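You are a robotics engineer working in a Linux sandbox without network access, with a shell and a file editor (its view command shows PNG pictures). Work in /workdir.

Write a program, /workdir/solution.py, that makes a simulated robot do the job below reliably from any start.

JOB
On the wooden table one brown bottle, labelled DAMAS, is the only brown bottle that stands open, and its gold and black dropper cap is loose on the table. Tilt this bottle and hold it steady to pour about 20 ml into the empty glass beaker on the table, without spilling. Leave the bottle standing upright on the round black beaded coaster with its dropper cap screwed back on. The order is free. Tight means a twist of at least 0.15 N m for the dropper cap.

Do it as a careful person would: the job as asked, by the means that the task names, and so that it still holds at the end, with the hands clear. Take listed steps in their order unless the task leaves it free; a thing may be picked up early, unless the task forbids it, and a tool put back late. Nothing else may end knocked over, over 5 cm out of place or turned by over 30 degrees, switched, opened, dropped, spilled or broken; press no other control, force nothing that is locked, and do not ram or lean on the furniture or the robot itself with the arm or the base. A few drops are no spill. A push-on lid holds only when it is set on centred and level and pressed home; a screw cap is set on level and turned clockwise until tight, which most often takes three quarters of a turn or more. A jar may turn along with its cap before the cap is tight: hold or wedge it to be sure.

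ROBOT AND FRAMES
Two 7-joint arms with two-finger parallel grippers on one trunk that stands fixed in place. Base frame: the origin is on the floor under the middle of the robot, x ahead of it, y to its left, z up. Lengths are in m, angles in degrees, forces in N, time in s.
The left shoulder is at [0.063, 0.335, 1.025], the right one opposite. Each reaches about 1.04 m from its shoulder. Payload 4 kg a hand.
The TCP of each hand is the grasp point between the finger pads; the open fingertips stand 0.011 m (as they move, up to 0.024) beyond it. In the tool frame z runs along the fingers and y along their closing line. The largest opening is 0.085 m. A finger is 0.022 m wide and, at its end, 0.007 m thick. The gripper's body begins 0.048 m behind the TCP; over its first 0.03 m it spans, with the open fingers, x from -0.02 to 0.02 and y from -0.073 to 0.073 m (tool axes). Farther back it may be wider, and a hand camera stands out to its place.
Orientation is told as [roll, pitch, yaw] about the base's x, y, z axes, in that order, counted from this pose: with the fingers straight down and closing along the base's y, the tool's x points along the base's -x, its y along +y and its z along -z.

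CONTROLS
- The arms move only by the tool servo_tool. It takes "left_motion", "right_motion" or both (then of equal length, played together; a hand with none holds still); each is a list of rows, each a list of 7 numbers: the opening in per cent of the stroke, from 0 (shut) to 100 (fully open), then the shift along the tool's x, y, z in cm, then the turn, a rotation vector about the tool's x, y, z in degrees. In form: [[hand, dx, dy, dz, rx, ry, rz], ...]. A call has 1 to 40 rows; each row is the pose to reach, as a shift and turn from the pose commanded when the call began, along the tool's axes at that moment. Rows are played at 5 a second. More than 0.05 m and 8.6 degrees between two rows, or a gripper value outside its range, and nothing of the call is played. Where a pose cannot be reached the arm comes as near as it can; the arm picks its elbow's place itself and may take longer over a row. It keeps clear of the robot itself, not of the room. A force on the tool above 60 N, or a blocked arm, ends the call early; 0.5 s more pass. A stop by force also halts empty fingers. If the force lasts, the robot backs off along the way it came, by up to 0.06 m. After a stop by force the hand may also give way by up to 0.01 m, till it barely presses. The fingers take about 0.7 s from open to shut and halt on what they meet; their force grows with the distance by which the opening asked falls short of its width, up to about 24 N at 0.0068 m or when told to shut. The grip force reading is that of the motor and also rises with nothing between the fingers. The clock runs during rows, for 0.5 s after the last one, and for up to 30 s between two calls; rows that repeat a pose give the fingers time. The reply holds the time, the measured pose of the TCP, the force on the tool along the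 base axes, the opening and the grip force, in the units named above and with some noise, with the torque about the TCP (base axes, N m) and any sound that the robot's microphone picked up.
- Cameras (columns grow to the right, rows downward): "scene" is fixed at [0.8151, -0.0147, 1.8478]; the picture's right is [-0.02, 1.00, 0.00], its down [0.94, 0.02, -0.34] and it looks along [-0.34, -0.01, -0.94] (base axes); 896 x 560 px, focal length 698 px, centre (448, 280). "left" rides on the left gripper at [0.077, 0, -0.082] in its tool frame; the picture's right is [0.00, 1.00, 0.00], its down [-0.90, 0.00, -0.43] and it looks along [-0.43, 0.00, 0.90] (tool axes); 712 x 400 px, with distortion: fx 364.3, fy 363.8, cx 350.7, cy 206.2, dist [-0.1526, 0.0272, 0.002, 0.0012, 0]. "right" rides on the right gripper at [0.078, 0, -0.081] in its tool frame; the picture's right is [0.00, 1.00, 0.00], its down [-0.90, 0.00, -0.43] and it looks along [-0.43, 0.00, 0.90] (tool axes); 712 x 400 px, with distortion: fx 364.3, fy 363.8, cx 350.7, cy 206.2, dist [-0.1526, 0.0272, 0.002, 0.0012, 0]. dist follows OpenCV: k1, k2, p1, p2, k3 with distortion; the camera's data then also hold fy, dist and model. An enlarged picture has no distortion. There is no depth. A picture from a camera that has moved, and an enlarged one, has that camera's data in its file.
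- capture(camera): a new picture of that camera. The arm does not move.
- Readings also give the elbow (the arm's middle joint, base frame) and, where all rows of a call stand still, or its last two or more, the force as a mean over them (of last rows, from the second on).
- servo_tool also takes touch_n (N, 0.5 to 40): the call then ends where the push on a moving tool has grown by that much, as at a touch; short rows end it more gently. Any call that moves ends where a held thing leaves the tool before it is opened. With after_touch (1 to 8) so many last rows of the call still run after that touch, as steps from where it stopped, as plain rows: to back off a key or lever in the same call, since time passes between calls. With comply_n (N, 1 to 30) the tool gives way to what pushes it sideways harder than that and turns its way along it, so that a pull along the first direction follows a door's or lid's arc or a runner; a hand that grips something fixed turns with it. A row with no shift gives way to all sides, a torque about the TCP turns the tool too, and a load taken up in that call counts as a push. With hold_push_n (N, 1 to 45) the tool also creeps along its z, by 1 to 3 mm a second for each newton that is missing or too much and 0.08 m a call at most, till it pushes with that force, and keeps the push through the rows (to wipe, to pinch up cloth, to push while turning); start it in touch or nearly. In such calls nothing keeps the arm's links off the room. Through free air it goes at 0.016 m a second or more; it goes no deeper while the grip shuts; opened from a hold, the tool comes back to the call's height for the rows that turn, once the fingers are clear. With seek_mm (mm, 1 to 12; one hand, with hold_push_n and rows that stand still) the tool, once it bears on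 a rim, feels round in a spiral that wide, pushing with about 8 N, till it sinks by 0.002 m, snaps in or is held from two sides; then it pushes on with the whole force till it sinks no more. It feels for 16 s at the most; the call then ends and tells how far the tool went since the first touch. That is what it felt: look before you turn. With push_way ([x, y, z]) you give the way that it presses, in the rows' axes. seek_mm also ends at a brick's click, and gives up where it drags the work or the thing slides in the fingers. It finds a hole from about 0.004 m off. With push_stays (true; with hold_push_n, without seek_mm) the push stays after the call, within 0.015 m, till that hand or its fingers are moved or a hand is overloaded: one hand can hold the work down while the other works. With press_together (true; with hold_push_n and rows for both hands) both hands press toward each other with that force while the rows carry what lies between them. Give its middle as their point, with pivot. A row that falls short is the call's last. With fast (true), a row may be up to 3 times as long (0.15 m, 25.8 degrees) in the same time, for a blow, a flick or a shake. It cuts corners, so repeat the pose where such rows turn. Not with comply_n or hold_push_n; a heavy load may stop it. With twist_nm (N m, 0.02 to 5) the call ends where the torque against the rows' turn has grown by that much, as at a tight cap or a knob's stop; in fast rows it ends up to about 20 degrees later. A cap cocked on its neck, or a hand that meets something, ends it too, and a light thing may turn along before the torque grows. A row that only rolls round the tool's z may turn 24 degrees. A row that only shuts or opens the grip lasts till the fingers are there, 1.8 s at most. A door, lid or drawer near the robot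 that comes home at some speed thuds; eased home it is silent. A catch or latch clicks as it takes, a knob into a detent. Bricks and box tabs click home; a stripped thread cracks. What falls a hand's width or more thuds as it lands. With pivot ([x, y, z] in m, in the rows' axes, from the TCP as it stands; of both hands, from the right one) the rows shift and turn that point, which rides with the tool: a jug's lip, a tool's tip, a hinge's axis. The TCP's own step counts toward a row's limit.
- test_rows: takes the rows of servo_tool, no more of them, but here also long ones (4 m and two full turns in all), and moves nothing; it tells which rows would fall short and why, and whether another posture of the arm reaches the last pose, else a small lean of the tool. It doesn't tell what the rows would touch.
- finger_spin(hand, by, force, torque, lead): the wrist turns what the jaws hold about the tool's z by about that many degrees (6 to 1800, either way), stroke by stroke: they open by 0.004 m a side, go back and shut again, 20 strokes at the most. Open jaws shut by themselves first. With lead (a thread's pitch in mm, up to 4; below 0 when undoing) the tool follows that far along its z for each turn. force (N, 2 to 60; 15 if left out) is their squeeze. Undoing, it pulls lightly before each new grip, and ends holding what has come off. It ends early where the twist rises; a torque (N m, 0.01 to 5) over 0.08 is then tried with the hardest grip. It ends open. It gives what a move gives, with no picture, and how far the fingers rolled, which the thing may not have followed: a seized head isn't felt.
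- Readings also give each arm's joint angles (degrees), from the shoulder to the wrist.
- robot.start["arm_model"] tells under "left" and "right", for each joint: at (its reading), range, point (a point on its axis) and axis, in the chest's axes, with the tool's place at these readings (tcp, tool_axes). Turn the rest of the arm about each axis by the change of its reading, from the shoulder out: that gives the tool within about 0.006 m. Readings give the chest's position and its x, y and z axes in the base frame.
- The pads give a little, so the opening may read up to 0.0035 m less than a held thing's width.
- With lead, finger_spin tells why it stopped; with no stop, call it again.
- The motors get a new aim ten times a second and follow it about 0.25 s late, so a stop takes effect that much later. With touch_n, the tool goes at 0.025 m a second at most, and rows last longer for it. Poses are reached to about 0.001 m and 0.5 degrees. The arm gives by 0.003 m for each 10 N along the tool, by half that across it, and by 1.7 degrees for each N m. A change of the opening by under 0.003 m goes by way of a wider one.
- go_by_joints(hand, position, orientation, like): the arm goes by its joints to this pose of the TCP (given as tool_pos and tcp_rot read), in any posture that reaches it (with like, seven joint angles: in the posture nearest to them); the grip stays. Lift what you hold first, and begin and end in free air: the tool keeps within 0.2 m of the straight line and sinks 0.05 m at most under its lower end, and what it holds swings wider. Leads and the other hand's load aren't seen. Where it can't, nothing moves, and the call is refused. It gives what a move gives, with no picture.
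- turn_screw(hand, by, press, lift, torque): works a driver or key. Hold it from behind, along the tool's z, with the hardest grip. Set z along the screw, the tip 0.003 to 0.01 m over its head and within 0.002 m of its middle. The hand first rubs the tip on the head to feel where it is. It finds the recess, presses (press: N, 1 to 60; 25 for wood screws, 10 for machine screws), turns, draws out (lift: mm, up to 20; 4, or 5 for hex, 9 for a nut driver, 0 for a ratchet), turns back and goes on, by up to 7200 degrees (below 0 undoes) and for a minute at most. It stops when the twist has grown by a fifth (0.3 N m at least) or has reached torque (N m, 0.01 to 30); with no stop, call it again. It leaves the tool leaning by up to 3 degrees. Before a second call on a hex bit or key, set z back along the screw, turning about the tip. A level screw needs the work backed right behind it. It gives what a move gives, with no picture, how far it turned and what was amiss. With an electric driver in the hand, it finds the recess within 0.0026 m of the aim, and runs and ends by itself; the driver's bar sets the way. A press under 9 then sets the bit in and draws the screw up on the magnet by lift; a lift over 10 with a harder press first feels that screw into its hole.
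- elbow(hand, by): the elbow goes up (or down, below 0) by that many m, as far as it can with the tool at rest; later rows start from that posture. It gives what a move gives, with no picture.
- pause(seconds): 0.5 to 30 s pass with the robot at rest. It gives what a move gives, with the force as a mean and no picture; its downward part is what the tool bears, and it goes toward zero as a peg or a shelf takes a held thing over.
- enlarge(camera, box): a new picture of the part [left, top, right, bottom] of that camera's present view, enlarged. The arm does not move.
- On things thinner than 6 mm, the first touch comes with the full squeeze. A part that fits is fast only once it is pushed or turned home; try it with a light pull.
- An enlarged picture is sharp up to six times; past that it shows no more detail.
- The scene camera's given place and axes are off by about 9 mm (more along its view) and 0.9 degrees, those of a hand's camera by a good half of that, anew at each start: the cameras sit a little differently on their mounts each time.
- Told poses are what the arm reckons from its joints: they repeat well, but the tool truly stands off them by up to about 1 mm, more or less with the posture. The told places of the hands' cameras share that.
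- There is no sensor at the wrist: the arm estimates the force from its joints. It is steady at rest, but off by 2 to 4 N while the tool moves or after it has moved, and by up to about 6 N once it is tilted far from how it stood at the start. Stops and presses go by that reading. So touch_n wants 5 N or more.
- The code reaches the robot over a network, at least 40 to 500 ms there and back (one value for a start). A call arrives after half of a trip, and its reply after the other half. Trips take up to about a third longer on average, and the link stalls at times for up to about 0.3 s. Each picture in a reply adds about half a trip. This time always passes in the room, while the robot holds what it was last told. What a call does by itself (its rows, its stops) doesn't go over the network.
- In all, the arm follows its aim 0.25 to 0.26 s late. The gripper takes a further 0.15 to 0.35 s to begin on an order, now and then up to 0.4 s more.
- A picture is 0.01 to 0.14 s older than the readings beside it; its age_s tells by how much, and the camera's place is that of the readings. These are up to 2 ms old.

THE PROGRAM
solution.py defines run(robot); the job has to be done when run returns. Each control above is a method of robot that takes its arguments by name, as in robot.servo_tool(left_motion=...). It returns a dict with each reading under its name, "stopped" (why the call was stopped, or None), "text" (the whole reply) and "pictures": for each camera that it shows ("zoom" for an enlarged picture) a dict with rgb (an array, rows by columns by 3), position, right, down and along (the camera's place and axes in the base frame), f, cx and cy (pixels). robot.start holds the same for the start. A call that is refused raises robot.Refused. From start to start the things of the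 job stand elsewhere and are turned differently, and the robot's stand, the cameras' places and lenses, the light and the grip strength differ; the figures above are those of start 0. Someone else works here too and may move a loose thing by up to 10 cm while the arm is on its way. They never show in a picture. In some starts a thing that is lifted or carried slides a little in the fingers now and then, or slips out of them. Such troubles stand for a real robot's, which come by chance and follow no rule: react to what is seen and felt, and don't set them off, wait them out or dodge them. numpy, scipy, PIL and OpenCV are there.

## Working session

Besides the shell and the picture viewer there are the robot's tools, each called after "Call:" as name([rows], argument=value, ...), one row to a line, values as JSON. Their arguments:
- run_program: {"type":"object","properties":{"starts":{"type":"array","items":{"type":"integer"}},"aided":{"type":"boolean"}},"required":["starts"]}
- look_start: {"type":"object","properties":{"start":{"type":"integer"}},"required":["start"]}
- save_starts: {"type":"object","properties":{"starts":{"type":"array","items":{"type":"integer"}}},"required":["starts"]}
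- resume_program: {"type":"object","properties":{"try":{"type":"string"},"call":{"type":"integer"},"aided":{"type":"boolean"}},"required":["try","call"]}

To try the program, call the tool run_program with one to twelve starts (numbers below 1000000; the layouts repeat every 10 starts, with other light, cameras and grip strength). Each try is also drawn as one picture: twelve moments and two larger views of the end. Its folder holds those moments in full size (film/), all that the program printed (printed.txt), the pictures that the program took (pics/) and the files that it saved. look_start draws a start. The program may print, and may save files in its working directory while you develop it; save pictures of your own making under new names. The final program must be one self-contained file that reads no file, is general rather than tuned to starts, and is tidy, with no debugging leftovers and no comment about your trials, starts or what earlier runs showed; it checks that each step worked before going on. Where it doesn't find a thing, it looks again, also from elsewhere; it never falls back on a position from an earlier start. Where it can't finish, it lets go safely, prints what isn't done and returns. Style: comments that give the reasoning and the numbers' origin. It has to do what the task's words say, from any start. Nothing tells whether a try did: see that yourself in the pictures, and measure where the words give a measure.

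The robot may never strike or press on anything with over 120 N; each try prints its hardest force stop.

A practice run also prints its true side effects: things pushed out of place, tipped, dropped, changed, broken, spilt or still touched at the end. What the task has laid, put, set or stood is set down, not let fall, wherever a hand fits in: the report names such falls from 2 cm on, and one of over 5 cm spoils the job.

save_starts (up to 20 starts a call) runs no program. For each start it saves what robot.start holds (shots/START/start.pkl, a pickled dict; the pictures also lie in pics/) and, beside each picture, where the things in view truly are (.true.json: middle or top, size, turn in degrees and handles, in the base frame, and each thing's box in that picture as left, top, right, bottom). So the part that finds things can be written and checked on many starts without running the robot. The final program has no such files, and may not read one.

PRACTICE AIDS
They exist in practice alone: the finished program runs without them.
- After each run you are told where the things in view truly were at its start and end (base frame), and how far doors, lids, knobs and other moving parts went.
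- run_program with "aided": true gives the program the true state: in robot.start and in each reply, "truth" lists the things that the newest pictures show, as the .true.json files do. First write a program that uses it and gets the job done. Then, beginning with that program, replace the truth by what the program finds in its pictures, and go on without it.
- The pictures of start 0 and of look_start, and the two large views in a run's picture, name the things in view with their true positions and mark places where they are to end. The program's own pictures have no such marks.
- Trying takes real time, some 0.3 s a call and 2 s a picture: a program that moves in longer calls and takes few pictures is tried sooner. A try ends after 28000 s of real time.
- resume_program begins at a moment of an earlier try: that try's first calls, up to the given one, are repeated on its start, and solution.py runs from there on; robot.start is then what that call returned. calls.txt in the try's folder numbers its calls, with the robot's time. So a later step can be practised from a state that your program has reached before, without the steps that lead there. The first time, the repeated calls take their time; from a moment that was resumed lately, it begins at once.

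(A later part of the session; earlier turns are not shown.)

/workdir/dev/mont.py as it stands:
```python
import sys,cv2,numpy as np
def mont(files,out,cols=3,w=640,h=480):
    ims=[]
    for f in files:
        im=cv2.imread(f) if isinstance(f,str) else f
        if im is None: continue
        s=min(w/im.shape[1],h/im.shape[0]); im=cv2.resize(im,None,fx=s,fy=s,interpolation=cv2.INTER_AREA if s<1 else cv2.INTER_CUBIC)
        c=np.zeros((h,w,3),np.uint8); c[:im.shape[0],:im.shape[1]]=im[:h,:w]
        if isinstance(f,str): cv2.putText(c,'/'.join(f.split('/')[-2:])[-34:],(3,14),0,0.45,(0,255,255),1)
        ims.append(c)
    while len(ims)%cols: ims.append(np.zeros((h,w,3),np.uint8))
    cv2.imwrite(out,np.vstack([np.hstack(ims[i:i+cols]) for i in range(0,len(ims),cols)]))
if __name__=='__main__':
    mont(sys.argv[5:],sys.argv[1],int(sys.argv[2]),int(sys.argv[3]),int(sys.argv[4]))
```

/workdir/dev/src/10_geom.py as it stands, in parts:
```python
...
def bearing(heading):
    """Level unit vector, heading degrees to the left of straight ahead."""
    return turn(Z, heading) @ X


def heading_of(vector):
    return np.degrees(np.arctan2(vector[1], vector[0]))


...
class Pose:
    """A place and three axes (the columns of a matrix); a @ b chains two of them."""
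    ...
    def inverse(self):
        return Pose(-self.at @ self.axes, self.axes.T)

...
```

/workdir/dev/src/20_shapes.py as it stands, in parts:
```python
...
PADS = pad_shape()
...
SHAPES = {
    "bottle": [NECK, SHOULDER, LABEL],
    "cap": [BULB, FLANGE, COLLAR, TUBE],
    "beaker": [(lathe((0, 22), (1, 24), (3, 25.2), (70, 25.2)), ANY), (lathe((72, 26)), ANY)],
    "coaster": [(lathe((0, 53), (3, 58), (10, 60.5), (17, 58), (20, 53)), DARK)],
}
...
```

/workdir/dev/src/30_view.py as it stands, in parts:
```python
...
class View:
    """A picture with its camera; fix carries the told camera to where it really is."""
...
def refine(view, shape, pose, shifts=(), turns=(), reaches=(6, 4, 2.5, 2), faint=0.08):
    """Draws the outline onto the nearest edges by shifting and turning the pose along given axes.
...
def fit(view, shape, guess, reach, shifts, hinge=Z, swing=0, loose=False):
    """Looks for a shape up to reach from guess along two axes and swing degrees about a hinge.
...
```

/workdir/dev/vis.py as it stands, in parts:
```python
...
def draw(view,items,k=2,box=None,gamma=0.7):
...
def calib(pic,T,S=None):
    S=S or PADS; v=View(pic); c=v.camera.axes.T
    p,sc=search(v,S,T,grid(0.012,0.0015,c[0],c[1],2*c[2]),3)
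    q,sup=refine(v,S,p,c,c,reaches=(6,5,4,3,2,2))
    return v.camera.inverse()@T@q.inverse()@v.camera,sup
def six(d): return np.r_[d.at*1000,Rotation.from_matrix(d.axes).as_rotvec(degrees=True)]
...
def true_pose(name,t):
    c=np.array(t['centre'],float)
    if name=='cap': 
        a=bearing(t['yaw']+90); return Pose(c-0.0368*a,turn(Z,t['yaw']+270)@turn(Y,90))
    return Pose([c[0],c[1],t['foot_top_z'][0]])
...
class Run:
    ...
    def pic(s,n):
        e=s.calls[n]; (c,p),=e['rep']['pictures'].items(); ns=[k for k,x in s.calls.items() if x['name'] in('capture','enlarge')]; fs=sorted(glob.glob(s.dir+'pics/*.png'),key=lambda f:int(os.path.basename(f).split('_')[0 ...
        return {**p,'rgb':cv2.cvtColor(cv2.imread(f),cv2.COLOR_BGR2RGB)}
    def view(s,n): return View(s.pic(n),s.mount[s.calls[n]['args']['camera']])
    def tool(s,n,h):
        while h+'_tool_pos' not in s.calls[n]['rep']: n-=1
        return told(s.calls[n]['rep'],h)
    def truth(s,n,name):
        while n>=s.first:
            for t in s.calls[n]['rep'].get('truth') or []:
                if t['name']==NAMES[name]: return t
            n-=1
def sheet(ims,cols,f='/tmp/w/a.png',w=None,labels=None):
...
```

View /tmp/w/a.png

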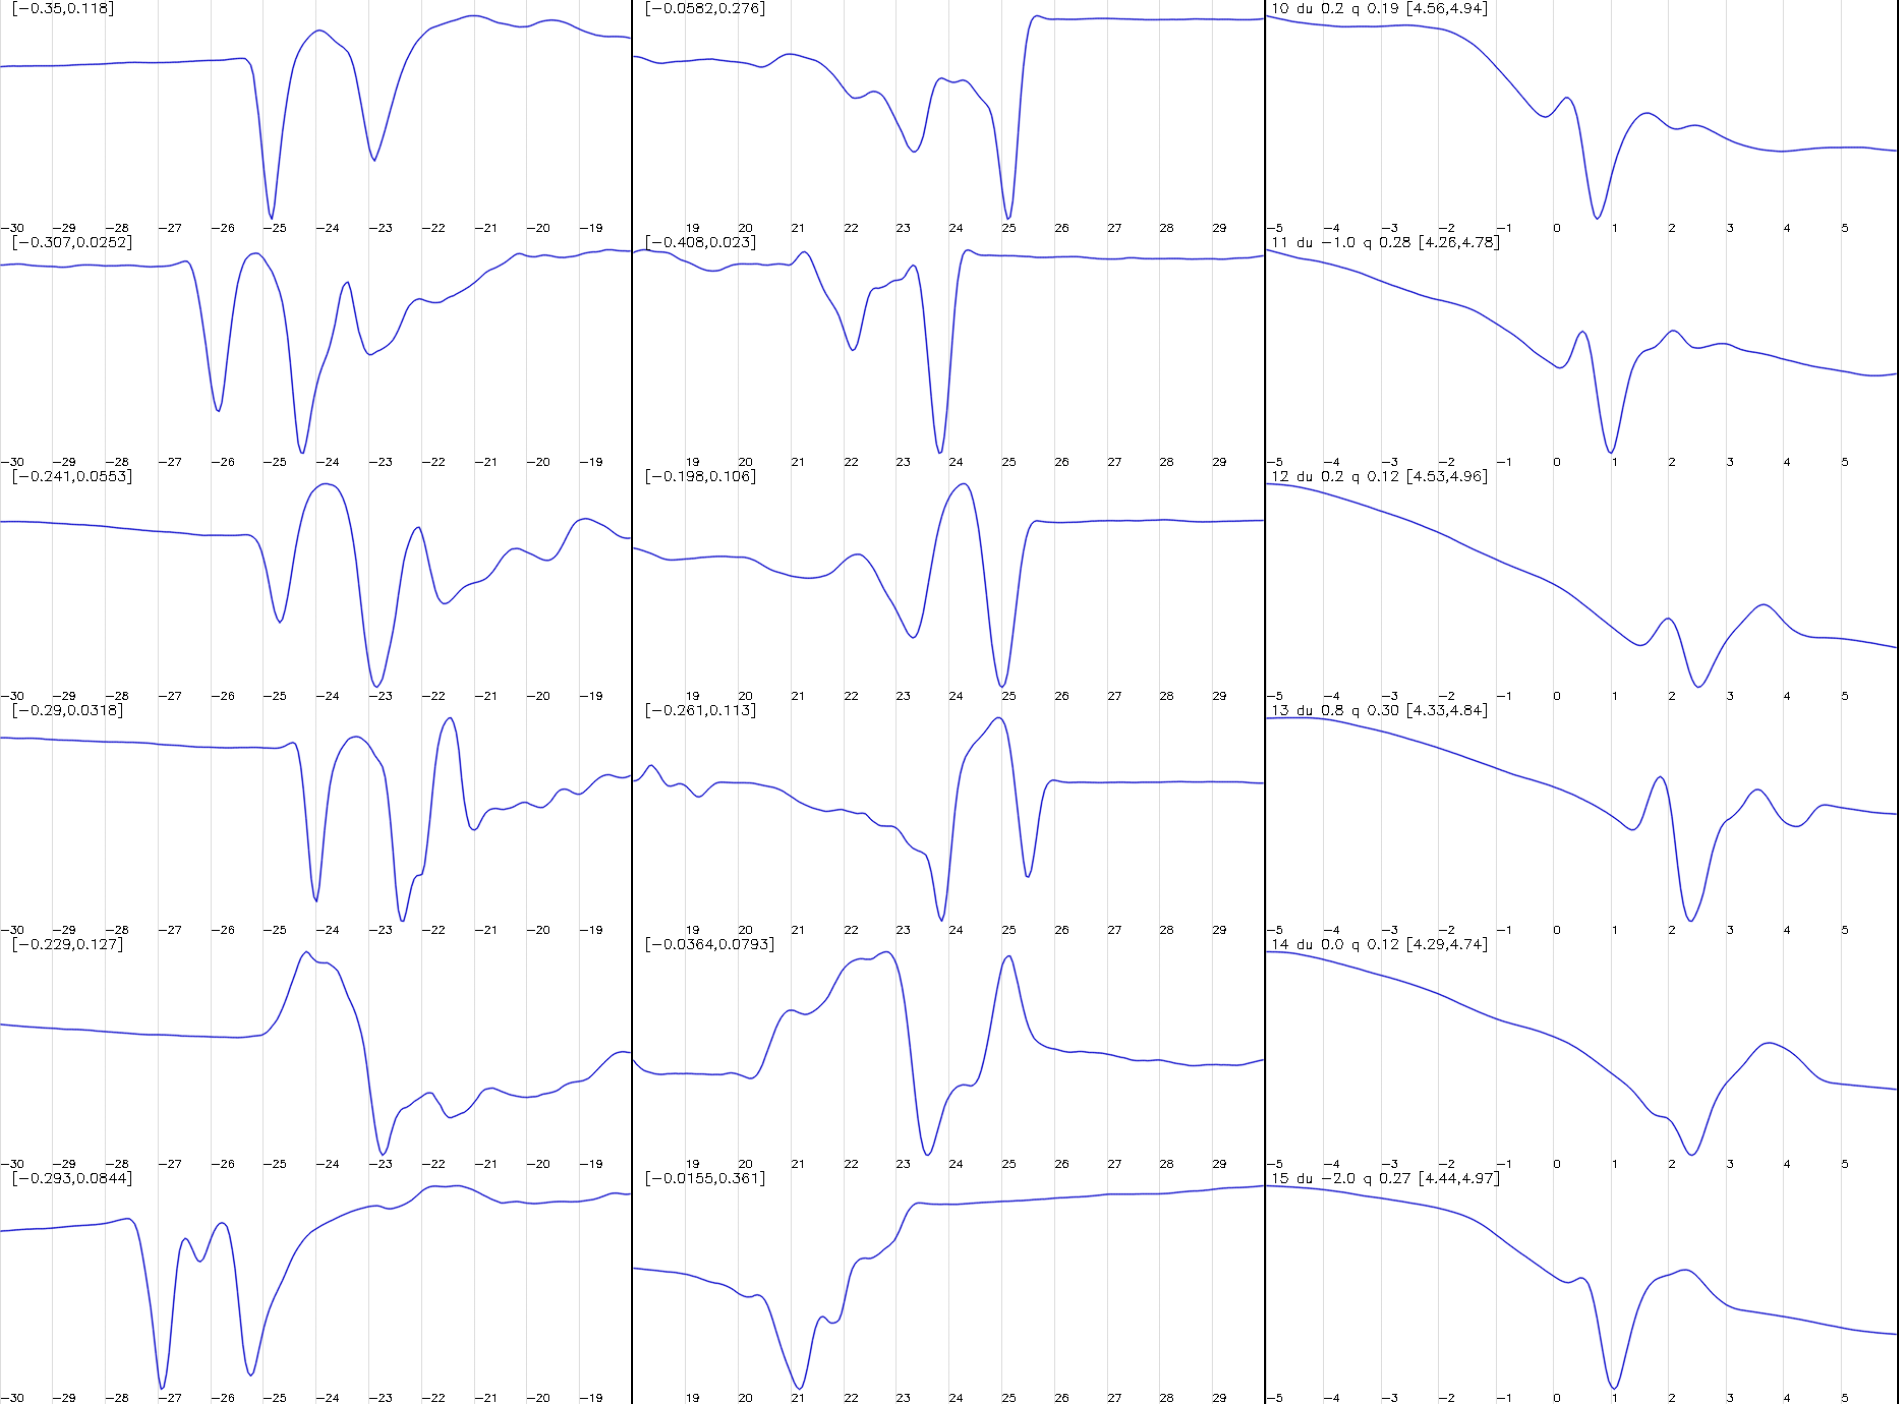

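```bash
cd /workdir; cat > /tmp/w/g.py <<'E'
exec(open('/workdir/dev/vis.py').read())
ims=[];lab=[]
for s in (10,11,12,13,14,15):
    r=Run(f'012_start{s}')
    print(s,'mount',six(r.mount['right']).round(2),six(r.mount['left']).round(2))
    for e in r.events:
        if e['name']=='@sight' and r.calls[e['n']]['name']=='capture':
            h=e['hand']; rep=[r.calls[n]['rep'] for n in range(e['n']) if h+'_width' in r.calls[n]['rep']][-1]
            if rep[h+'_width']<0.084: continue
            m,sup=calib(r.pic(e['n']),r.tool(e['n'],h)); T=r.tool(e['n'],h)
            v=r.view(e['n']); p,sup2=refine(v,PADS,T,T.axes.T,reaches=(8,6,4,3,2))
            print('   ',e['n'],h,six(m).round(2),sup.round(2),'pad shift',(1000*(T.inverse()@p).at).round(2),'width',rep[h+'_width'])
r=Run('012_start15')
for n in (11,14):
    v=r.view(n); t=true_pose('bottle',r.truth(n,'bottle'))
    ims.append(draw(v,[(PADS,r.tool(n,'right'),(0,0,255)),(SHAPES['bottle'],t,(0,255,0))],k=2.6))
sheet(ims,1)
E
python3 /tmp/w/g.py
```

```text
10 mount [ 1.11 -0.49  4.39  0.53 -0.07 -0.33] [-2.5   2.89 -2.71  0.27 -0.41 -0.06]
    10 right [ 2.11 -2.12  4.49  0.66 -0.1  -0.3 ] [1.   0.69 0.97 0.63] pad shift [-1.59 -0.91 -0.93] width 0.0852
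    12 right [ 2.15 -1.87  4.74  0.63 -0.04 -0.31] [1.   0.67 0.97 0.64] pad shift [-1.21 -1.06 -1.03] width 0.0852
    20 left [-2.69  3.32 -3.2   0.39 -0.51  0.01] [0.94 0.75 0.81 0.76] pad shift [0.05 0.45 0.49] width 0.0852
    24 left [-2.76  3.35 -3.18  0.41 -0.54  0.01] [0.93 0.75 0.72 0.76] pad shift [0.06 0.57 0.44] width 0.0852
    45 right [ 2.52 -1.41  3.7   0.69 -0.07 -0.36] [1.   0.67 0.98 0.75] pad shift [-1.31 -1.44  0.04] width 0.0848
    62 right [ 2.29 -1.54  4.15  0.62  0.01 -0.31] [1.   0.65 1.   0.7 ] pad shift [-1.16 -1.3  -0.33] width 0.0848
    64 right [ 2.55 -1.41  3.72  0.61  0.07 -0.34] [1.   0.65 0.98 0.69] pad shift [-1.2  -1.71  0.12] width 0.0848
    104 left [-2.95  4.39 -3.02  0.35 -0.51 -0.11] [0.68 0.74 0.88 0.79] pad shift [1.12 0.59 0.8 ] width 0.0848
11 mount [-0.91 -2.63 -5.21  0.12 -0.39 -0.15] [-4.27 -1.04  3.52  0.16  0.08 -0.49]
    10 right [-2.21 -2.13 -4.67  0.19 -0.32 -0.17] [1.   0.69 0.99 0.7 ] pad shift [ 0.59  1.13 -0.36] width 0.0851
    12 right [-2.23 -2.35 -5.05  0.19 -0.35 -0.16] [1.   0.68 0.98 0.72] pad shift [ 0.23  1.22 -0.1 ] width 0.0851
    20 right [-2.03 -2.36 -5.8   0.18 -0.37 -0.17] [1.   0.71 0.98 0.72] pad shift [-0.08  1.05  0.59] width 0.0847
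    22 right [-2.5  -2.18 -5.81  0.18 -0.24 -0.14] [1.   0.68 0.97 0.74] pad shift [0.06 1.3  0.7 ] width 0.0847
    30 left [-3.65 -1.09  4.39  0.11  0.13 -0.5 ] [0.98 0.75 0.68 0.76] pad shift [ 0.39 -0.71 -0.75] width 0.0851
    35 left [-3.79 -1.21  4.43  0.1   0.2  -0.5 ] [0.99 0.75 0.56 0.77] pad shift [ 0.3  -0.7  -0.81] width 0.0851
    56 right [-1.93 -2.37 -4.73  0.19 -0.32 -0.18] [1.   0.68 0.98 0.77] pad shift [ 0.35  0.83 -0.4 ] width 0.0851
    73 right [-2.   -2.44 -4.7   0.09 -0.28 -0.16] [1.   0.67 0.97 0.74] pad shift [ 0.43  0.86 -0.33] width 0.0851
    75 right [-1.85 -2.29 -4.75  0.14 -0.31 -0.22] [1.   0.66 0.74 0.75] pad shift [ 0.47  0.7  -0.28] width 0.0851
    103 left [-3.09 -1.77  3.24  0.23  0.08 -0.52] [0.81 0.77 0.96 0.76] pad shift [-0.86 -1.21 -0.15] width 0.0851
12 mount [ 6.11  0.01 -6.58 -0.18  0.33 -0.13] [-1.71 -0.85  5.2  -0.45  0.09 -0.07]
    10 right [ 4.27  0.78 -6.59 -0.15  0.25 -0.04] [1.   0.68 0.98 0.63] pad shift [0.65 2.07 0.31] width 0.0851
    12 right [ 4.27  1.07 -6.57 -0.14  0.22 -0.09] [1.   0.71 0.98 0.62] pad shift [0.9 2.1 0.4] width 0.0851
    20 left [-0.69 -0.3   5.19  0.13 -0.04 -0.  ] [0.97 0.77 0.74 0.75] pad shift [-0.14 -0.71 -0.47] width 0.0851
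    25 left [-0.71 -0.35  5.29  0.09 -0.08 -0.03] [0.97 0.77 0.5  0.73] pad shift [-0.09 -0.66 -0.51] width 0.0851
    44 right [ 4.22  0.21 -6.74 -0.14  0.32 -0.13] [1.   0.66 0.97 0.72] pad shift [0.07 1.91 0.17] width 0.0847
    61 right [ 4.64  0.56 -6.66 -0.16  0.19 -0.13] [1.   0.64 0.98 0.63] pad shift [0.44 1.73 0.3 ] width 0.0847
    63 right [ 4.16  0.59 -7.14 -0.12  0.29 -0.11] [1.   0.69 0.8  0.63] pad shift [0.2  2.03 0.68] width 0.0847
    90 left [-1.03 -1.99  4.83 -0.27  0.2  -0.13] [0.9  0.79 0.96 0.77] pad shift [-1.39 -0.94 -0.37] width 0.0851
13 mount [ 0.09  1.93  0.28 -0.25  0.15 -0.12] [ 4.46 -9.08 -3.    0.17  0.25 -0.11]
    10 right [ 1.59  1.76  0.28 -0.35 -0.   -0.11] [1.   0.66 0.92 0.67] pad shift [-0.03 -1.19  0.06] width 0.0851
    12 right [ 1.67  1.96  0.6  -0.4   0.04 -0.04] [1.   0.68 0.96 0.68] pad shift [ 0.35 -1.28 -0.09] width 0.0851
    20 left [ 3.92 -9.4  -3.83  0.03  0.25 -0.13] [0.99 0.78 0.7  0.7 ] pad shift [-0.48  0.52  0.8 ] width 0.0851
    25 left [ 3.8  -9.21 -3.94  0.04  0.28 -0.13] [1.   0.78 0.59 0.71] pad shift [-0.36  0.59  0.97] width 0.0851
    46 right [ 1.59  1.91 -0.3  -0.31 -0.05 -0.13] [0.99 0.69 0.98 0.76] pad shift [-0.2  -1.11  0.6 ] width 0.0851
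    63 right [ 1.53  1.33 -0.73 -0.32  0.05 -0.1 ] [0.99 0.65 0.98 0.72] pad shift [-0.9  -1.22  0.73] width 0.0851
    65 right [ 1.51  2.17 -0.03 -0.39  0.05 -0.05] [0.99 0.65 0.8  0.7 ] pad shift [ 0.24 -1.15  0.55] width 0.0851
    92 left [ 3.55 -8.93 -3.65 -0.23  0.3  -0.05] [0.99 0.81 1.   0.76] pad shift [0.34 0.89 1.25] width 0.0848
14 mount [ 6.19 -3.85  8.43  0.05 -0.28  0.37] [-3.27  2.8   9.1  -0.26 -0.25  0.28]
    10 right [ 6.7  -5.04  8.47  0.14 -0.41  0.35] [0.5  0.79 0.94 0.74] pad shift [-1.17 -0.31 -0.53] width 0.0851
    12 right [ 6.12 -5.    8.48  0.21 -0.27  0.32] [0.86 0.66 0.95 0.64] pad shift [-1.18 -0.   -0.68] width 0.0851
    20 left [-3.55  3.13  8.54 -0.03 -0.3   0.39] [0.95 0.73 0.78 0.74] pad shift [-0.18  0.46  0.39] width 0.0851
    25 left [-3.61  3.15  8.51 -0.02 -0.26  0.39] [0.96 0.73 0.53 0.73] pad shift [-0.19  0.45  0.43] width 0.0851
    46 right [ 6.55 -4.74  8.46  0.15 -0.27  0.32] [1.   0.7  1.   0.69] pad shift [-0.89 -0.43 -0.48] width 0.0851
    66 right [ 6.19 -4.64  8.28  0.17 -0.26  0.31] [1.   0.69 1.   0.64] pad shift [-0.91 -0.1  -0.29] width 0.0851
    68 right [ 6.58 -4.8   8.75  0.12 -0.33  0.27] [1.   0.68 1.   0.64] pad shift [-0.8  -0.42 -0.65] width 0.0851
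15 mount [-0.31 -3.48  3.96  0.06 -0.09 -0.03] [ 0.32  4.22 -4.77 -0.23  0.   -0.13]
    9 right [-2.79 -3.4   3.28  0.23 -0.25 -0.  ] [0.96 0.66 1.   0.69] pad shift [ 2.24  0.96 -1.56] width 0.0852
    11 right [-2.89 -3.47  3.77  0.11 -0.19  0.07] [0.96 0.73 1.   0.74] pad shift [ 2.51  1.03 -1.84] width 0.0852
    19 right [-2.76 -3.53  4.03  0.09 -0.25 -0.02] [0.99 0.71 1.   0.69] pad shift [-0.05  2.75 -0.12] width 0.0852
    21 right [-2.47 -3.48  3.81  0.12 -0.25  0.01] [0.94 0.7  1.   0.72] pad shift [-0.12  2.48  0.08] width 0.0852
    29 right [-2.9  -3.57  3.71  0.09 -0.28  0.01] [0.99 0.74 1.   0.7 ] pad shift [-1.08 -1.51  1.15] width 0.0852
    31 right [-2.52 -3.18  3.68  0.17 -0.28 -0.  ] [0.92 0.71 1.   0.74] pad shift [0.03 2.59 0.26] width 0.0852
    39 right [-2.71 -3.42  3.24  0.12 -0.28 -0.02] [0.97 0.74 1.   0.69] pad shift [ 2.36  0.89 -1.53] width 0.0848
    41 right [-2.7  -3.43  3.44  0.16 -0.2   0.01] [0.9  0.66 1.   0.72] pad shift [ 2.4   0.77 -1.64] width 0.0848
    51 left [ 0.37  5.03 -4.12 -0.08  0.06  0.02] [0.84 0.76 0.77 0.77] pad shift [ 0.81 -0.04 -0.39] width 0.0852
    54 left [ 0.7   5.18 -4.33 -0.06  0.05  0.02] [0.81 0.75 0.85 0.78] pad shift [ 0.84 -0.33 -0.17] width 0.0852
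    59 left [ 0.9   5.27 -4.37 -0.04 -0.03  0.04] [0.82 0.76 0.59 0.75] pad shift [ 0.88 -0.36 -0.09] width 0.0852
    94 right [-2.13 -4.35  4.83  0.16 -0.2  -0.1 ] [1.   0.65 1.   0.74] pad shift [-0.53  1.94 -1.23] width 0.0852
    111 right [-2.33 -4.21  4.86  0.22 -0.16 -0.11] [1.   0.64 1.   0.69] pad shift [-0.46  2.07 -1.3 ] width 0.0852
    113 right [-2.3  -4.05  5.14  0.17 -0.19 -0.11] [1.   0.64 1.   0.68] pad shift [-0.13  2.08 -1.43] width 0.0852
```

View /tmp/w/a.png

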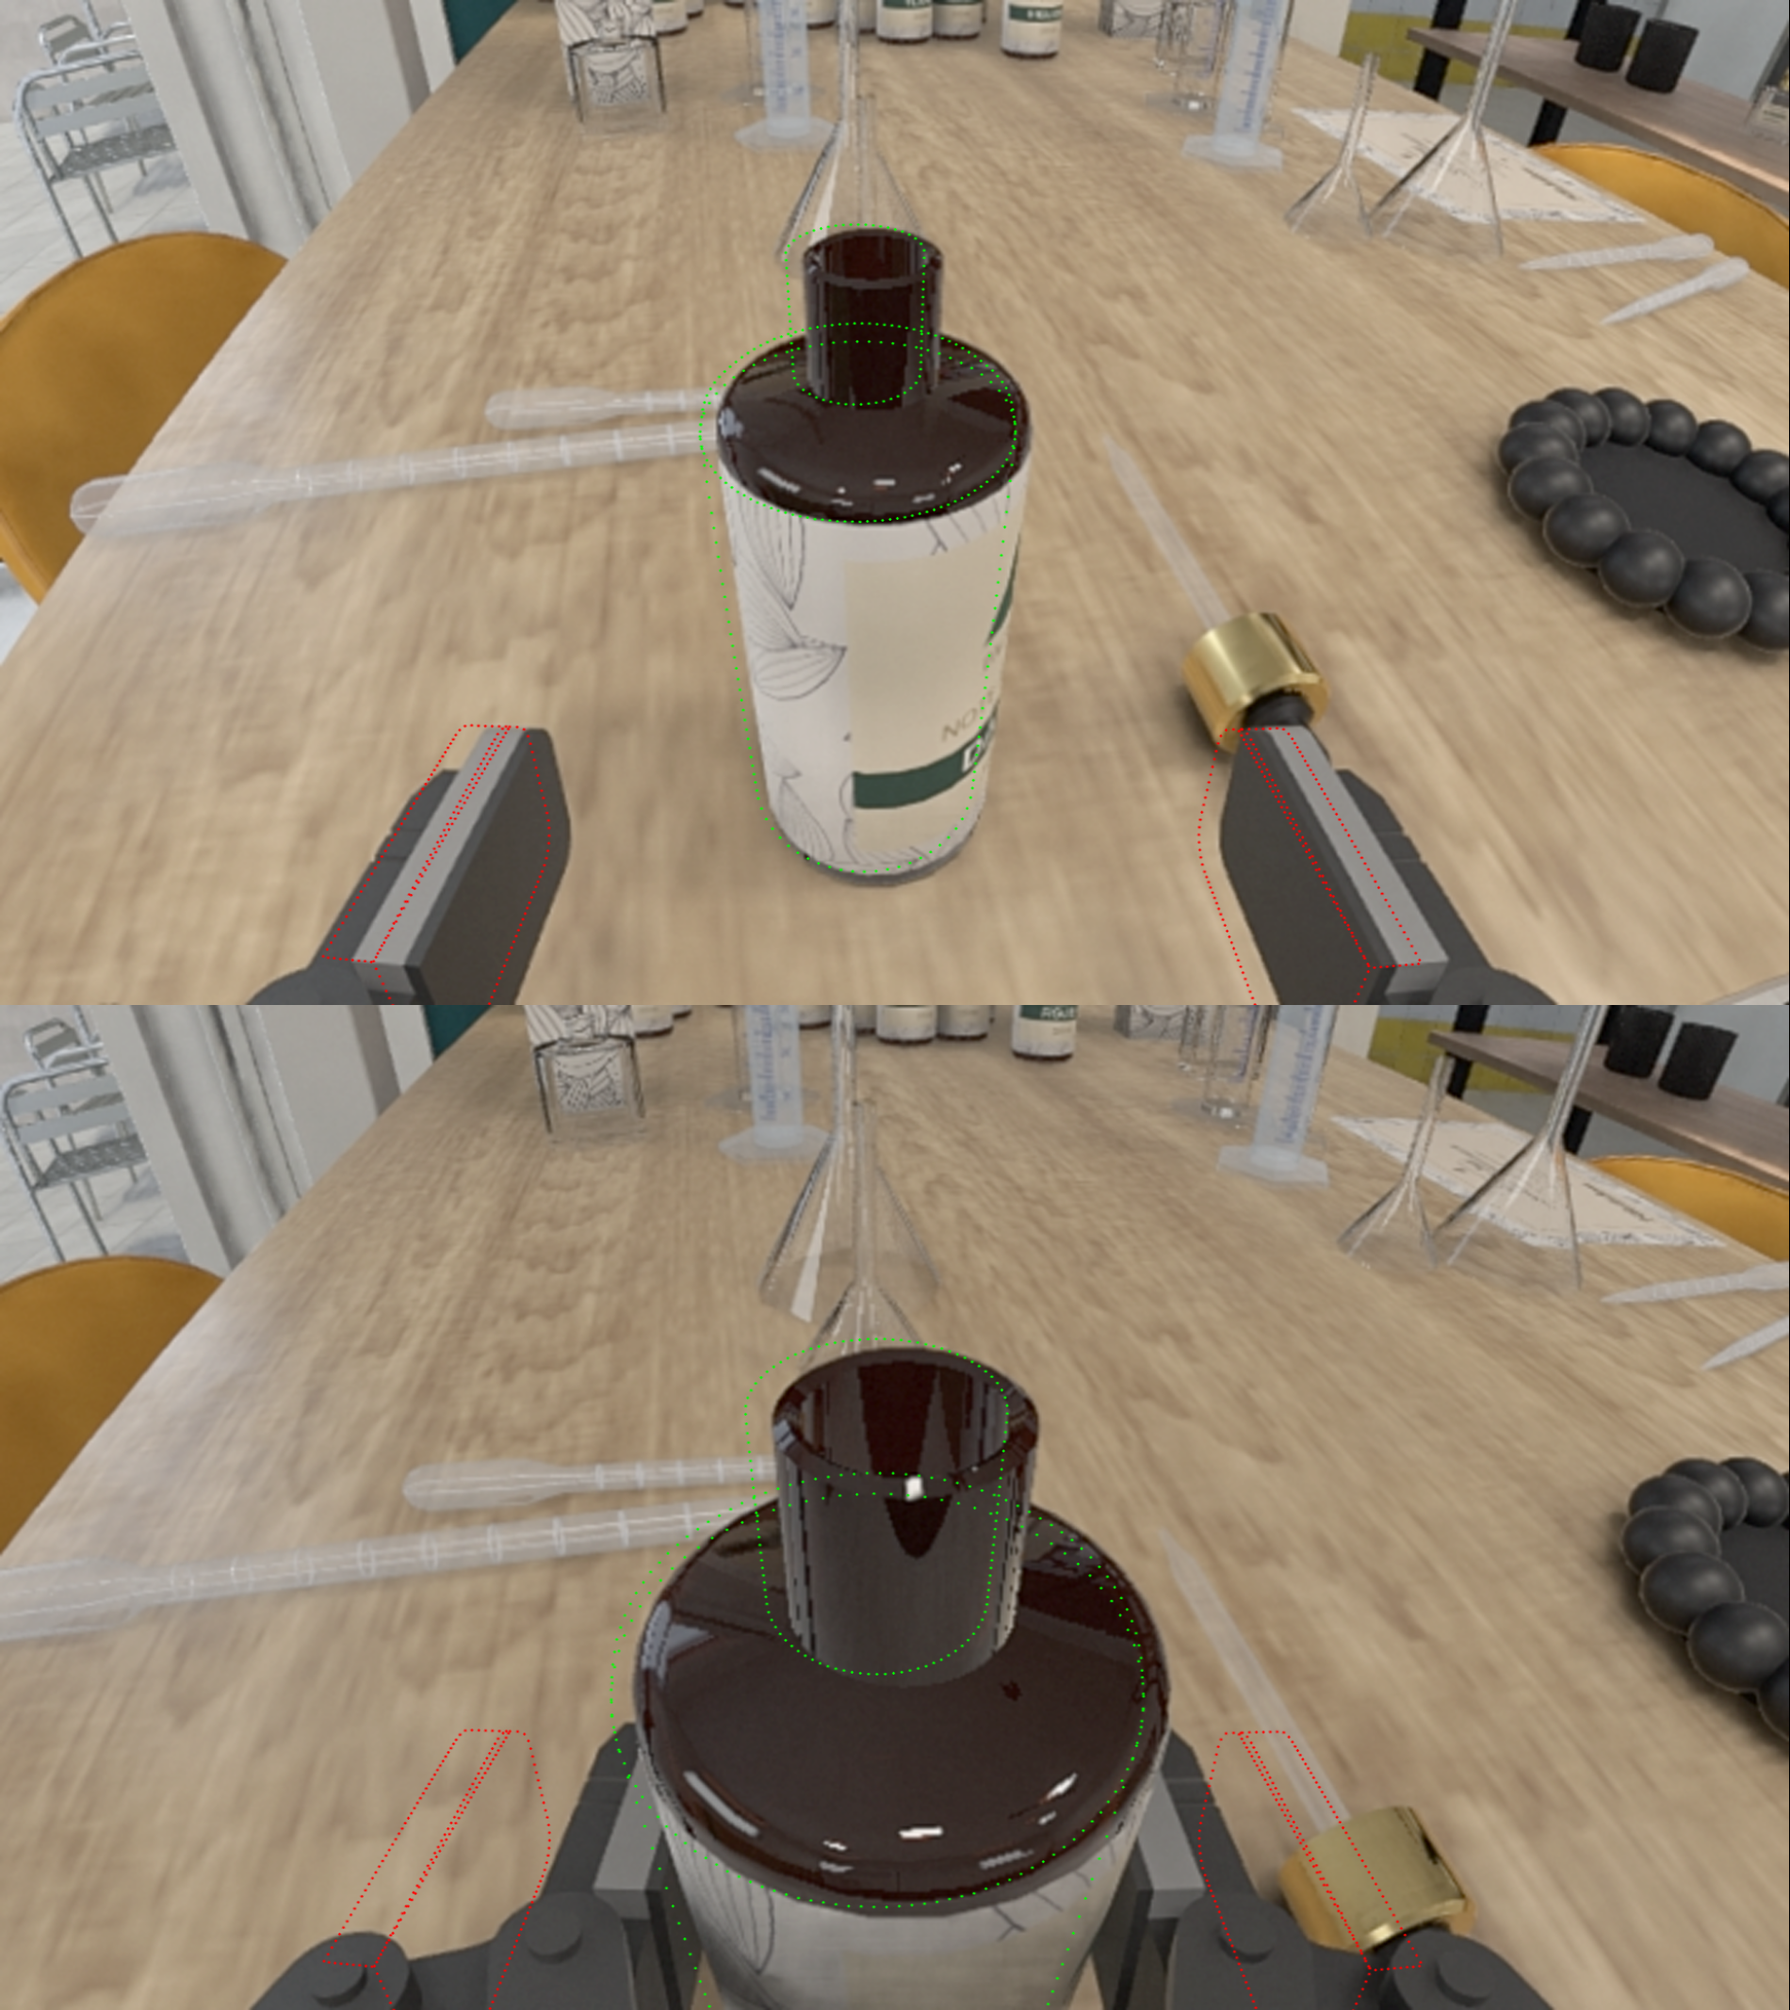

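```bash
cd /workdir; cat > /tmp/w/g.py <<'E'
exec(open('/workdir/dev/vis.py').read())
for s in (12,15):
    r=Run(f'012_start{s}')
    for n,c in r.calls.items():
        for h,p in c['rep']['pictures'].items():
            if h in('left','right') and (n==0 or c['name']=='capture'):
                C=Pose(p['position'],np.column_stack([p[k] for k in('right','down','along')]))
                print(s,n,h,six(r.tool(n,h).inverse()@C).round(2), p.get('age_s'))
E
python3 /tmp/w/g.py | awk 'NR<=14 || (NR>30 && NR<50)'; cat start0/pics/000_right.json; echo; cat runs/012_start15/pics/$(ls runs/012_start15/pics | grep right.json | head -2 | tail -1)
```

```text
12 0 right [ 76.3   -0.67 -81.6  -19.91 -20.07  88.38] 0.051
12 0 left [ 77.44   0.78 -81.76 -19.93 -20.09  88.31] 0.033
12 10 right [ 76.97   1.24 -81.3  -19.97 -20.02  88.29] 0.027
12 12 right [ 77.21   1.21 -81.21 -20.01 -19.97  88.31] 0.031
12 15 right [ 76.69   1.1  -81.22 -19.97 -19.95  88.31] 0.052
12 17 right [ 77.06   1.2  -81.01 -20.07 -19.89  88.32] 0.055
12 20 left [ 77.41  -0.11 -82.07 -20.06 -20.05  88.32] 0.029
12 22 right [ 77.     0.72 -80.85 -19.99 -19.96  88.28] 0.053
12 24 right [ 76.49   0.71 -80.44 -19.99 -19.96  88.33] 0.027
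12 25 left [ 77.47  -0.05 -82.13 -20.08 -20.05  88.34] 0.025
12 27 left [ 77.54  -0.05 -82.06 -20.07 -20.04  88.34] 0.048
12 36 left [ 76.22  -0.58 -82.2  -20.   -19.97  88.3 ] 0.029
12 39 right [ 76.8    1.1  -81.55 -20.09 -20.    88.33] 0.043
12 44 right [ 76.8    1.16 -81.9  -19.99 -20.08  88.3 ] 0.049
15 9 right [ 76.79   1.29 -80.84 -20.14 -19.99  88.31] 0.019
15 11 right [ 76.98   1.41 -81.31 -20.   -19.98  88.28] 0.024
15 14 right [ 76.85   1.19 -81.4  -20.08 -19.88  88.33] 0.021
15 19 right [ 76.95   1.29 -81.41 -20.05 -19.92  88.35] 0.044
15 21 right [ 76.9    0.98 -81.21 -20.07 -19.93  88.32] 0.03
15 24 right [ 77.15   1.19 -81.44 -20.06 -19.89  88.34] 0.047
15 29 right [ 76.87   1.44 -81.31 -20.06 -19.88  88.33] 0.043
15 31 right [ 77.24   1.06 -81.11 -20.13 -19.96  88.31] 0.019
15 34 right [ 76.75   1.12 -81.43 -20.12 -19.97  88.34] 0.026
15 39 right [ 77.12   1.18 -81.19 -20.13 -19.9   88.34] 0.043
15 41 right [ 77.16   1.16 -81.39 -20.04 -19.99  88.29] 0.042
15 44 right [ 77.07   1.02 -81.74 -20.07 -19.95  88.31] 0.039
15 46 right [ 77.     1.26 -81.24 -20.07 -19.93  88.3 ] 0.031
15 51 left [ 77.23   0.86 -82.19 -19.9  -20.12  88.35] 0.038
15 54 left [ 77.27   0.49 -81.93 -19.92 -20.11  88.33] 0.027
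15 56 right [ 76.9    0.98 -81.65 -20.2  -19.96  88.34] 0.039
15 58 right [ 75.84   0.4  -81.32 -20.   -20.03  88.27] 0.036
15 59 left [ 77.35   0.29 -81.86 -20.   -20.06  88.3 ] 0.023
15 61 left [ 77.35   0.29 -81.86 -20.   -20.06  88.3 ] 0.053
{"position": [0.2824, -0.1083, 1.305], "right": [0.0009, 1.0, 0.0022], "down": [0.9027, -0.0017, 0.4303], "along": [0.4303, 0.0016, -0.9027], "f": 364.3, "cx": 350.7, "cy": 206.2, "fy": 363.8, "dist": [-0.1526, 0.0272, 0.002, 0.0012, 0], "model": "radial", "age_s": 0.017}
{"position": [0.444, 0.1857, 1.1568], "right": [-0.1696, -0.9855, 0.0012], "down": [-0.6414, 0.1094, -0.7594], "along": [0.7482, -0.1295, -0.6507], "f": 364.3, "cx": 350.7, "cy": 206.2, "fy": 363.8, "dist": [-0.1526, 0.0272, 0.002, 0.0012, 0], "model": "radial", "age_s": 0.019}
```

```bash
cd /workdir; cat > /tmp/w/g.py <<'E'
exec(open('/workdir/dev/vis.py').read())
r=Run('012_start15')
for n in (51,52,61,62,117,118):
    p=r.pic(n); print(n,{k:v for k,v in p.items() if k!='rgb'})
def cam(p): return Pose(p['position'],np.column_stack([p[k] for k in('right','down','along')]))
for s in (10,11,12,13,14,15):
    r=Run(f'012_start{s}')
    M={}
    for h in('left','right'):
        if s==15 and False: continue
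        if h not in r.calls[0]['rep']['pictures']: continue
        M[h]=r.tool(0,h).inverse()@cam(r.calls[0]['rep']['pictures'][h])@r.mount[h]
    if len(M)<2: print(s,'no start pics'); continue
    for e in r.events:
        if e['name']=='@sight' and e['thing'] in('bottle','cap'):
            h=e['hand']; p=r.pic(e['n']); v=View(p); v.camera=r.tool(e['n'],h)@M[h]; nm=e['thing']
            t=true_pose(nm,e['truth'])
            q,sup=fit(v,SHAPES[nm],t,0.006,(X,Y),Z,8 if nm=='cap' else 0)
            q2,sup=refine(v,SHAPES[nm],q,(X,Y,Z),[Z] if nm=='cap' else [])
            a=bearing(heading_of(t.at-v.camera.at)); l=np.cross(Z,a)
            f=lambda d: np.round([1000*d@a,1000*d@l,1000*d[2]],1)
            print(s,e['n'],h,nm,'old',f(e['err']/1000),'new',f(q.at-t.at),'free',f(q2.at-t.at),sup.round(2))
E
python3 /tmp/w/g.py
```

```text
51 {'position': array([ 0.484 , -0.0382,  1.0494]), 'right': array([0.8218, 0.5699, 0.0008]), 'down': array([ 0.1904, -0.276 ,  0.9421]), 'along': array([ 0.537 , -0.7741, -0.3352]), 'f': 364.3, 'cx': 350.7, 'cy': 206.2, 'fy': 363.8, 'dist': array([-0.1526,  0.0272,  0.002 ,  0.0012,  0.    ]), 'model': 'radial', 'age_s': 0.038}
52 {'position': array([ 0.484 , -0.0382,  1.0494]), 'right': array([0.8218, 0.5699, 0.0007]), 'down': array([ 0.1904, -0.2759,  0.9421]), 'along': array([ 0.537 , -0.7741, -0.3351]), 'f': 1143.6, 'cx': 1040.2, 'cy': 138.7, 'age_s': 0.054}
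61 {'position': array([ 0.4927, -0.0313,  1.0493]), 'right': array([ 0.8218,  0.5699, -0.0026]), 'down': array([ 0.189 , -0.2682,  0.9446]), 'along': array([ 0.5376, -0.7768, -0.3281]), 'f': 364.3, 'cx': 350.7, 'cy': 206.2, 'fy': 363.8, 'dist': array([-0.1526,  0.0272,  0.002 ,  0.0012,  0.    ]), 'model': 'radial', 'age_s': 0.053}
62 {'position': array([ 0.4927, -0.0313,  1.0493]), 'right': array([ 0.8218,  0.5699, -0.0026]), 'down': array([ 0.189 , -0.2682,  0.9446]), 'along': array([ 0.5376, -0.7768, -0.3281]), 'f': 1846.3, 'cx': 370.0, 'cy': 230.4, 'age_s': 0.033}
117 {'position': array([0.4242, 0.3739, 1.1926]), 'right': array([ 0.5737,  0.8191, -0.0021]), 'down': array([ 0.2107, -0.1451,  0.9668]), 'along': array([ 0.7915, -0.5551, -0.2558]), 'f': 364.3, 'cx': 350.7, 'cy': 206.2, 'fy': 363.8, 'dist': array([-0.1526,  0.0272,  0.002 ,  0.0012,  0.    ]), 'model': 'radial', 'age_s': 0.024}
118 {'position': array([0.4242, 0.3739, 1.1926]), 'right': array([ 0.5737,  0.8191, -0.0021]), 'down': array([ 0.2107, -0.1452,  0.9668]), 'along': array([ 0.7915, -0.5551, -0.2559]), 'f': 427.9, 'cx': 361.8, 'cy': 208.8, 'age_s': 0.03}
10 10 right bottle old [-1.8  1.9 -0.6] new [0.1 1.  0. ] free [-0.   1.   0.2] [0.77 0.78 0.55]
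10 12 right bottle old [-1.4  2.  -0.6] new [-0.1  0.9  0. ] free [-0.2  0.9  0. ] [0.72 0.69 0.55]
10 45 right bottle old [-1.   2.1 -0. ] new [0.2 0.8 0. ] free [0.1 0.8 0.1] [0.85 0.76 0.53]
10 49 left cap old [ 3.3 -1.  -1.6] new [ 1.6 -0.   0. ] free [ 2.5  0.  -2.6] [0.7  0.71 0.43 0.59]
10 51 left cap old [ 2.2 -1.7 -1.6] new [ 0.9 -0.6  0. ] free [ 1.  -0.6 -0.5] [0.79 0.71 0.36 0.66]
10 62 right bottle old [-1.5  2.1 -0. ] new [0.2 0.7 0. ] free [ 0.4  0.7 -0.1] [0.91 0.7  0.6 ]
10 64 right bottle old [-1.5  2.3 -0. ] new [-0.2  0.5  0. ] free [-0.1  0.5 -0. ] [0.79 0.69 0.59]
10 70 left bottle old [ 3.3  1.1 -0. ] new [2.8 0.3 0. ] free [0.9 0.2 1.5] [0.49 0.82 0.5 ]
10 76 left bottle old [ 3.3  1.1 -0. ] new [2.7 0.4 0. ] free [-0.2  0.2  1.7] [0.61 0.79 0.65]
10 82 left bottle old [2.  1.2 0.5] new [2.1 0.4 0. ] free [0.1 0.3 1.6] [0.5  0.82 0.48]
10 88 left bottle old [2.  0.8 0.5] new [2.4 0.3 0. ] free [-0.4  0.   1.8] [0.6  0.79 0.59]
11 10 right bottle old [-0.6 -2.   1.2] new [-0.1 -1.1  0. ] free [-0.1 -1.1  0. ] [0.49 0.78 0.6 ]
11 12 right bottle old [-0.4 -2.3  1.2] new [ 0.1 -1.1  0. ] free [-0.2 -1.1  0.3] [0.56 0.75 0.65]
11 20 right bottle old [-0.6 -1.8  1.2] new [ 0.1 -0.8  0. ] free [-0.4 -0.7  0.4] [0.52 0.78 0.63]
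11 22 right bottle old [-0.3 -2.   1.2] new [-0.2 -0.8  0. ] free [-0.4 -0.8  0.1] [0.57 0.76 0.58]
11 56 right bottle old [ 0.  -1.8  0.6] new [ 0.  -0.9  0. ] free [ 0.2 -0.9 -0.2] [0.78 0.74 0.58]
11 60 left cap old [-1.   1.5  0.2] new [-0.  -0.1  0. ] free [ 1.  -0.1 -3.3] [0.57 0.67 0.5  0.7 ]
11 62 left cap old [-1.2  1.1  0.2] new [-0.5 -0.3  0. ] free [-0.3 -0.3 -1.3] [0.77 0.93 0.35 0.79]
11 73 right bottle old [-0.2 -1.8  0.6] new [-0.5 -1.1  0. ] free [-0.2 -1.1 -0.3] [0.91 0.72 0.6 ]
11 75 right bottle old [ 0.  -1.8  0.6] new [-0.4 -1.   0. ] free [ 0.1 -1.  -0.3] [0.88 0.67 0.59]
11 81 left bottle old [ 0.7 -0.1 -0.4] new [1.  0.7 0. ] free [-0.9  0.5  1.6] [0.52 0.83 0.51]
11 87 left bottle old [ 1.5  0.9 -0.4] new [1.3 1.1 0. ] free [-0.4  0.9  1.1] [0.66 0.8  0.52]
12 10 right bottle old [ 0.  -1.6  0.9] new [-0.3  0.7  0. ] free [-0.2  0.7 -0.1] [0.72 0.75 0.56]
12 12 right bottle old [ 0.5 -1.4  0.9] new [-0.3  0.8  0. ] free [-0.3  0.8 -0.1] [0.68 0.77 0.57]
12 44 right bottle old [ 0.  -1.3  1.1] new [0.4 0.7 0. ] free [0.4 0.7 0. ] [0.78 0.78 0.53]
12 48 left cap old [-2.2  2.2 -0.1] new [-1.4  1.4  0. ] free [ 0.2  1.4 -5.1] [0.72 0.76 0.39 0.41]
12 50 left cap old [-1.6  2.4 -0.1] new [-1.1  1.2  0. ] free [-0.7  1.2 -3.5] [0.77 0.72 0.19 0.46]
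12 61 right bottle old [-0.1 -1.1  1.1] new [-0.1  1.   0. ] free [ 0.2  1.  -0.2] [0.92 0.74 0.51]
12 63 right bottle old [ 0.4 -1.3  1.1] new [0.4 1.  0. ] free [ 0.4  1.  -0. ] [0.9  0.7  0.57]
12 69 left bottle old [2.2 0.4 0.1] new [2.8 0.3 0. ] free [2.  0.2 0.6] [0.48 0.75 0.4 ]
12 75 left bottle old [0.8 0.3 0.1] new [1.5 0.5 0. ] free [0.2 0.5 0.8] [0.58 0.8  0.44]
13 10 right bottle old [-0.1 -1.6  0. ] new [-0.9 -2.5  0. ] free [-0.4 -2.5 -0.5] [0.71 0.79 0.63]
13 12 right bottle old [-0.4 -1.   0. ] new [-1.6 -2.5  0. ] free [-0.8 -2.5 -0.7] [0.68 0.75 0.52]
13 46 right bottle old [-1.2 -1.3  0.4] new [-1.5 -2.4  0. ] free [-0.7 -2.4 -0.7] [0.85 0.76 0.53]
13 50 left cap old [ 1.2 -2.  -1. ] new [-0.5 -1.1  0. ] free [ 0.4 -1.1 -3. ] [0.74 0.71 0.56 0.78]
13 52 left cap old [-0.4 -1.9 -1. ] new [-0.8 -0.6  0. ] free [-0.7 -0.6 -2.2] [0.79 0.85 0.24 0.82]
13 63 right bottle old [-1.9 -1.4  0.4] new [-1.3 -2.6  0. ] free [-0.9 -2.6 -0.3] [0.95 0.7  0.57]
13 65 right bottle old [-1.3 -1.1  0.4] new [-2.9 -2.4  0. ] free [-0.8 -2.4 -1.1] [0.89 0.7  0.56]
13 71 left bottle old [ 1.7  0.2 -0.6] new [1.1 0.2 0. ] free [-0.3  0.   1. ] [0.62 0.72 0.54]
13 77 left bottle old [ 3.2  1.  -0.6] new [1.5 0.4 0. ] free [-1.1  0.1  1.3] [0.72 0.72 0.59]
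14 10 right bottle old [-1.3  2.8 -1. ] new [-0.2  2.7  0. ] free [ 0.3  2.7 -0.5] [0.84 0.82 0.58]
14 12 right bottle old [-0.5  2.8 -1. ] new [0.2 3.  0. ] free [ 0.3  3.  -0.1] [0.71 0.74 0.52]
14 46 right bottle old [-0.6  3.3 -0.5] new [0.1 3.  0. ] free [ 0.3  3.  -0.2] [0.87 0.75 0.53]
14 51 left cap old [-368.6   62.    -2. ] new [ 4.9 -5.3  0. ] free [ 4.9 -5.3  0. ] [0. 0. 0. 0.]
14 53 left cap old [-0.2 -0.3  0. ] new [-0.3  0.1  0. ] free [ 1.6  0.2 -5.9] [0.5  0.75 0.4  0.46]
14 55 left cap old [-0.7 -0.4  0. ] new [-0.5  0.1  0. ] free [-0.3  0.1 -1. ] [0.78 0.71 0.28 0.56]
14 66 right bottle old [-1.2  3.3 -0.5] new [-0.   3.4  0. ] free [ 0.3  3.4 -0.2] [0.74 0.72 0.6 ]
14 68 right bottle old [-0.7  3.5 -0.5] new [-0.1  3.5  0. ] free [ 0.4  3.5 -0.2] [0.76 0.69 0.61]
14 74 left bottle old [ 2.4  0.4 -1.5] new [ 1. -0.  0.] free [ 1.7 -0.  -0.5] [0.52 0.72 0.35]
14 80 left bottle old [ 2.6  0.3 -1.5] new [0.2 0.6 0. ] free [-0.5  0.6  0.5] [0.61 0.67 0.37]
15 9 right bottle old [-0.2 -2.8 -0.1] new [-0.1  0.4  0. ] free [ 0.1  0.4 -0.1] [0.66 0.85 0.67]
15 11 right bottle old [-0.1 -2.4 -0.1] new [-0.5  0.4  0. ] free [-0.4  0.4 -0.1] [0.66 0.78 0.66]
15 19 right bottle old [-0.4 -2.4 -0.1] new [-0.6  0.6  0. ] free [-0.4  0.6 -0.2] [0.68 0.86 0.67]
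15 21 right bottle old [-0.4 -2.  -0.1] new [-0.8  0.6  0. ] free [-0.7  0.6 -0. ] [0.65 0.8  0.64]
15 29 right bottle old [-0.3 -2.9 -0.1] new [-0.7  0.5  0. ] free [-0.7  0.5  0. ] [0.62 0.85 0.67]
15 31 right bottle old [-0.4 -2.1 -0.1] new [-1.1  0.6  0. ] free [-0.9  0.6 -0.2] [0.62 0.76 0.66]
15 39 right bottle old [ 0.2 -2.2 -0.1] new [-0.2  1.   0. ] free [-0.2  1.  -0. ] [0.62 0.88 0.65]
15 41 right bottle old [ 0.5 -1.5 -0.1] new [-0.1  0.9  0. ] free [-0.   0.9 -0.1] [0.66 0.8  0.63]
15 94 right bottle old [-2.1 -1.7  0. ] new [-0.8  0.4  0. ] free [-0.5  0.4 -0.3] [0.83 0.77 0.6 ]
15 98 left cap old [ 0.6  0.2 -1.1] new [-0.2 -1.1  0. ] free [ 1.  -1.2 -3.6] [0.52 0.71 0.43 0.66]
15 100 left cap old [-0.1  0.6 -1.1] new [-0.8 -0.8  0. ] free [-0.6 -0.8 -1. ] [0.78 0.73 0.37 0.81]
15 111 right bottle old [-2.3 -1.7  0. ] new [-0.2  0.7  0. ] free [-0.1  0.7 -0.1] [0.93 0.7  0.63]
15 113 right bottle old [-2.5 -1.7  0. ] new [-1.7  0.5  0. ] free [-0.7  0.5 -0.5] [0.85 0.72 0.63]
15 119 left bottle old [ 0.5 -1.1 -1. ] new [ 0.8 -0.6  0. ] free [ 0.2 -0.7  0.4] [0.43 0.65 0.48]
15 125 left bottle old [ 0.8 -0.9  0. ] new [ 0.6 -0.7  0. ] free [-0.6 -0.7  0.8] [0.6  0.61 0.54]
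15 132 left bottle old [ 1.1 -1.   0. ] new [-0.1 -1.   0. ] free [-0.3 -1.   0.1] [0.5  0.59 0.48]
15 138 left bottle old [ 0.6 -0.9  0. ] new [ 0.6 -0.6  0. ] free [-0.5 -0.7  0.7] [0.65 0.63 0.48]
15 145 left bottle old [ 0.5 -1.1  0. ] new [ 0.4 -1.3  0. ] free [ 0.3 -1.3  0.1] [0.53 0.68 0.48]
15 151 left bottle old [ 0.3 -0.5  0. ] new [ 0.7 -0.8  0. ] free [-0.5 -0.9  0.8] [0.64 0.62 0.51]
15 158 left bottle old [ 0.8 -1.1  0. ] new [ 0.6 -1.2  0. ] free [ 0.2 -1.3  0.3] [0.48 0.64 0.48]
15 164 left bottle old [ 0.4 -0.8  0. ] new [ 0.5 -0.5  0. ] free [-0.3 -0.6  0.5] [0.64 0.63 0.51]
```

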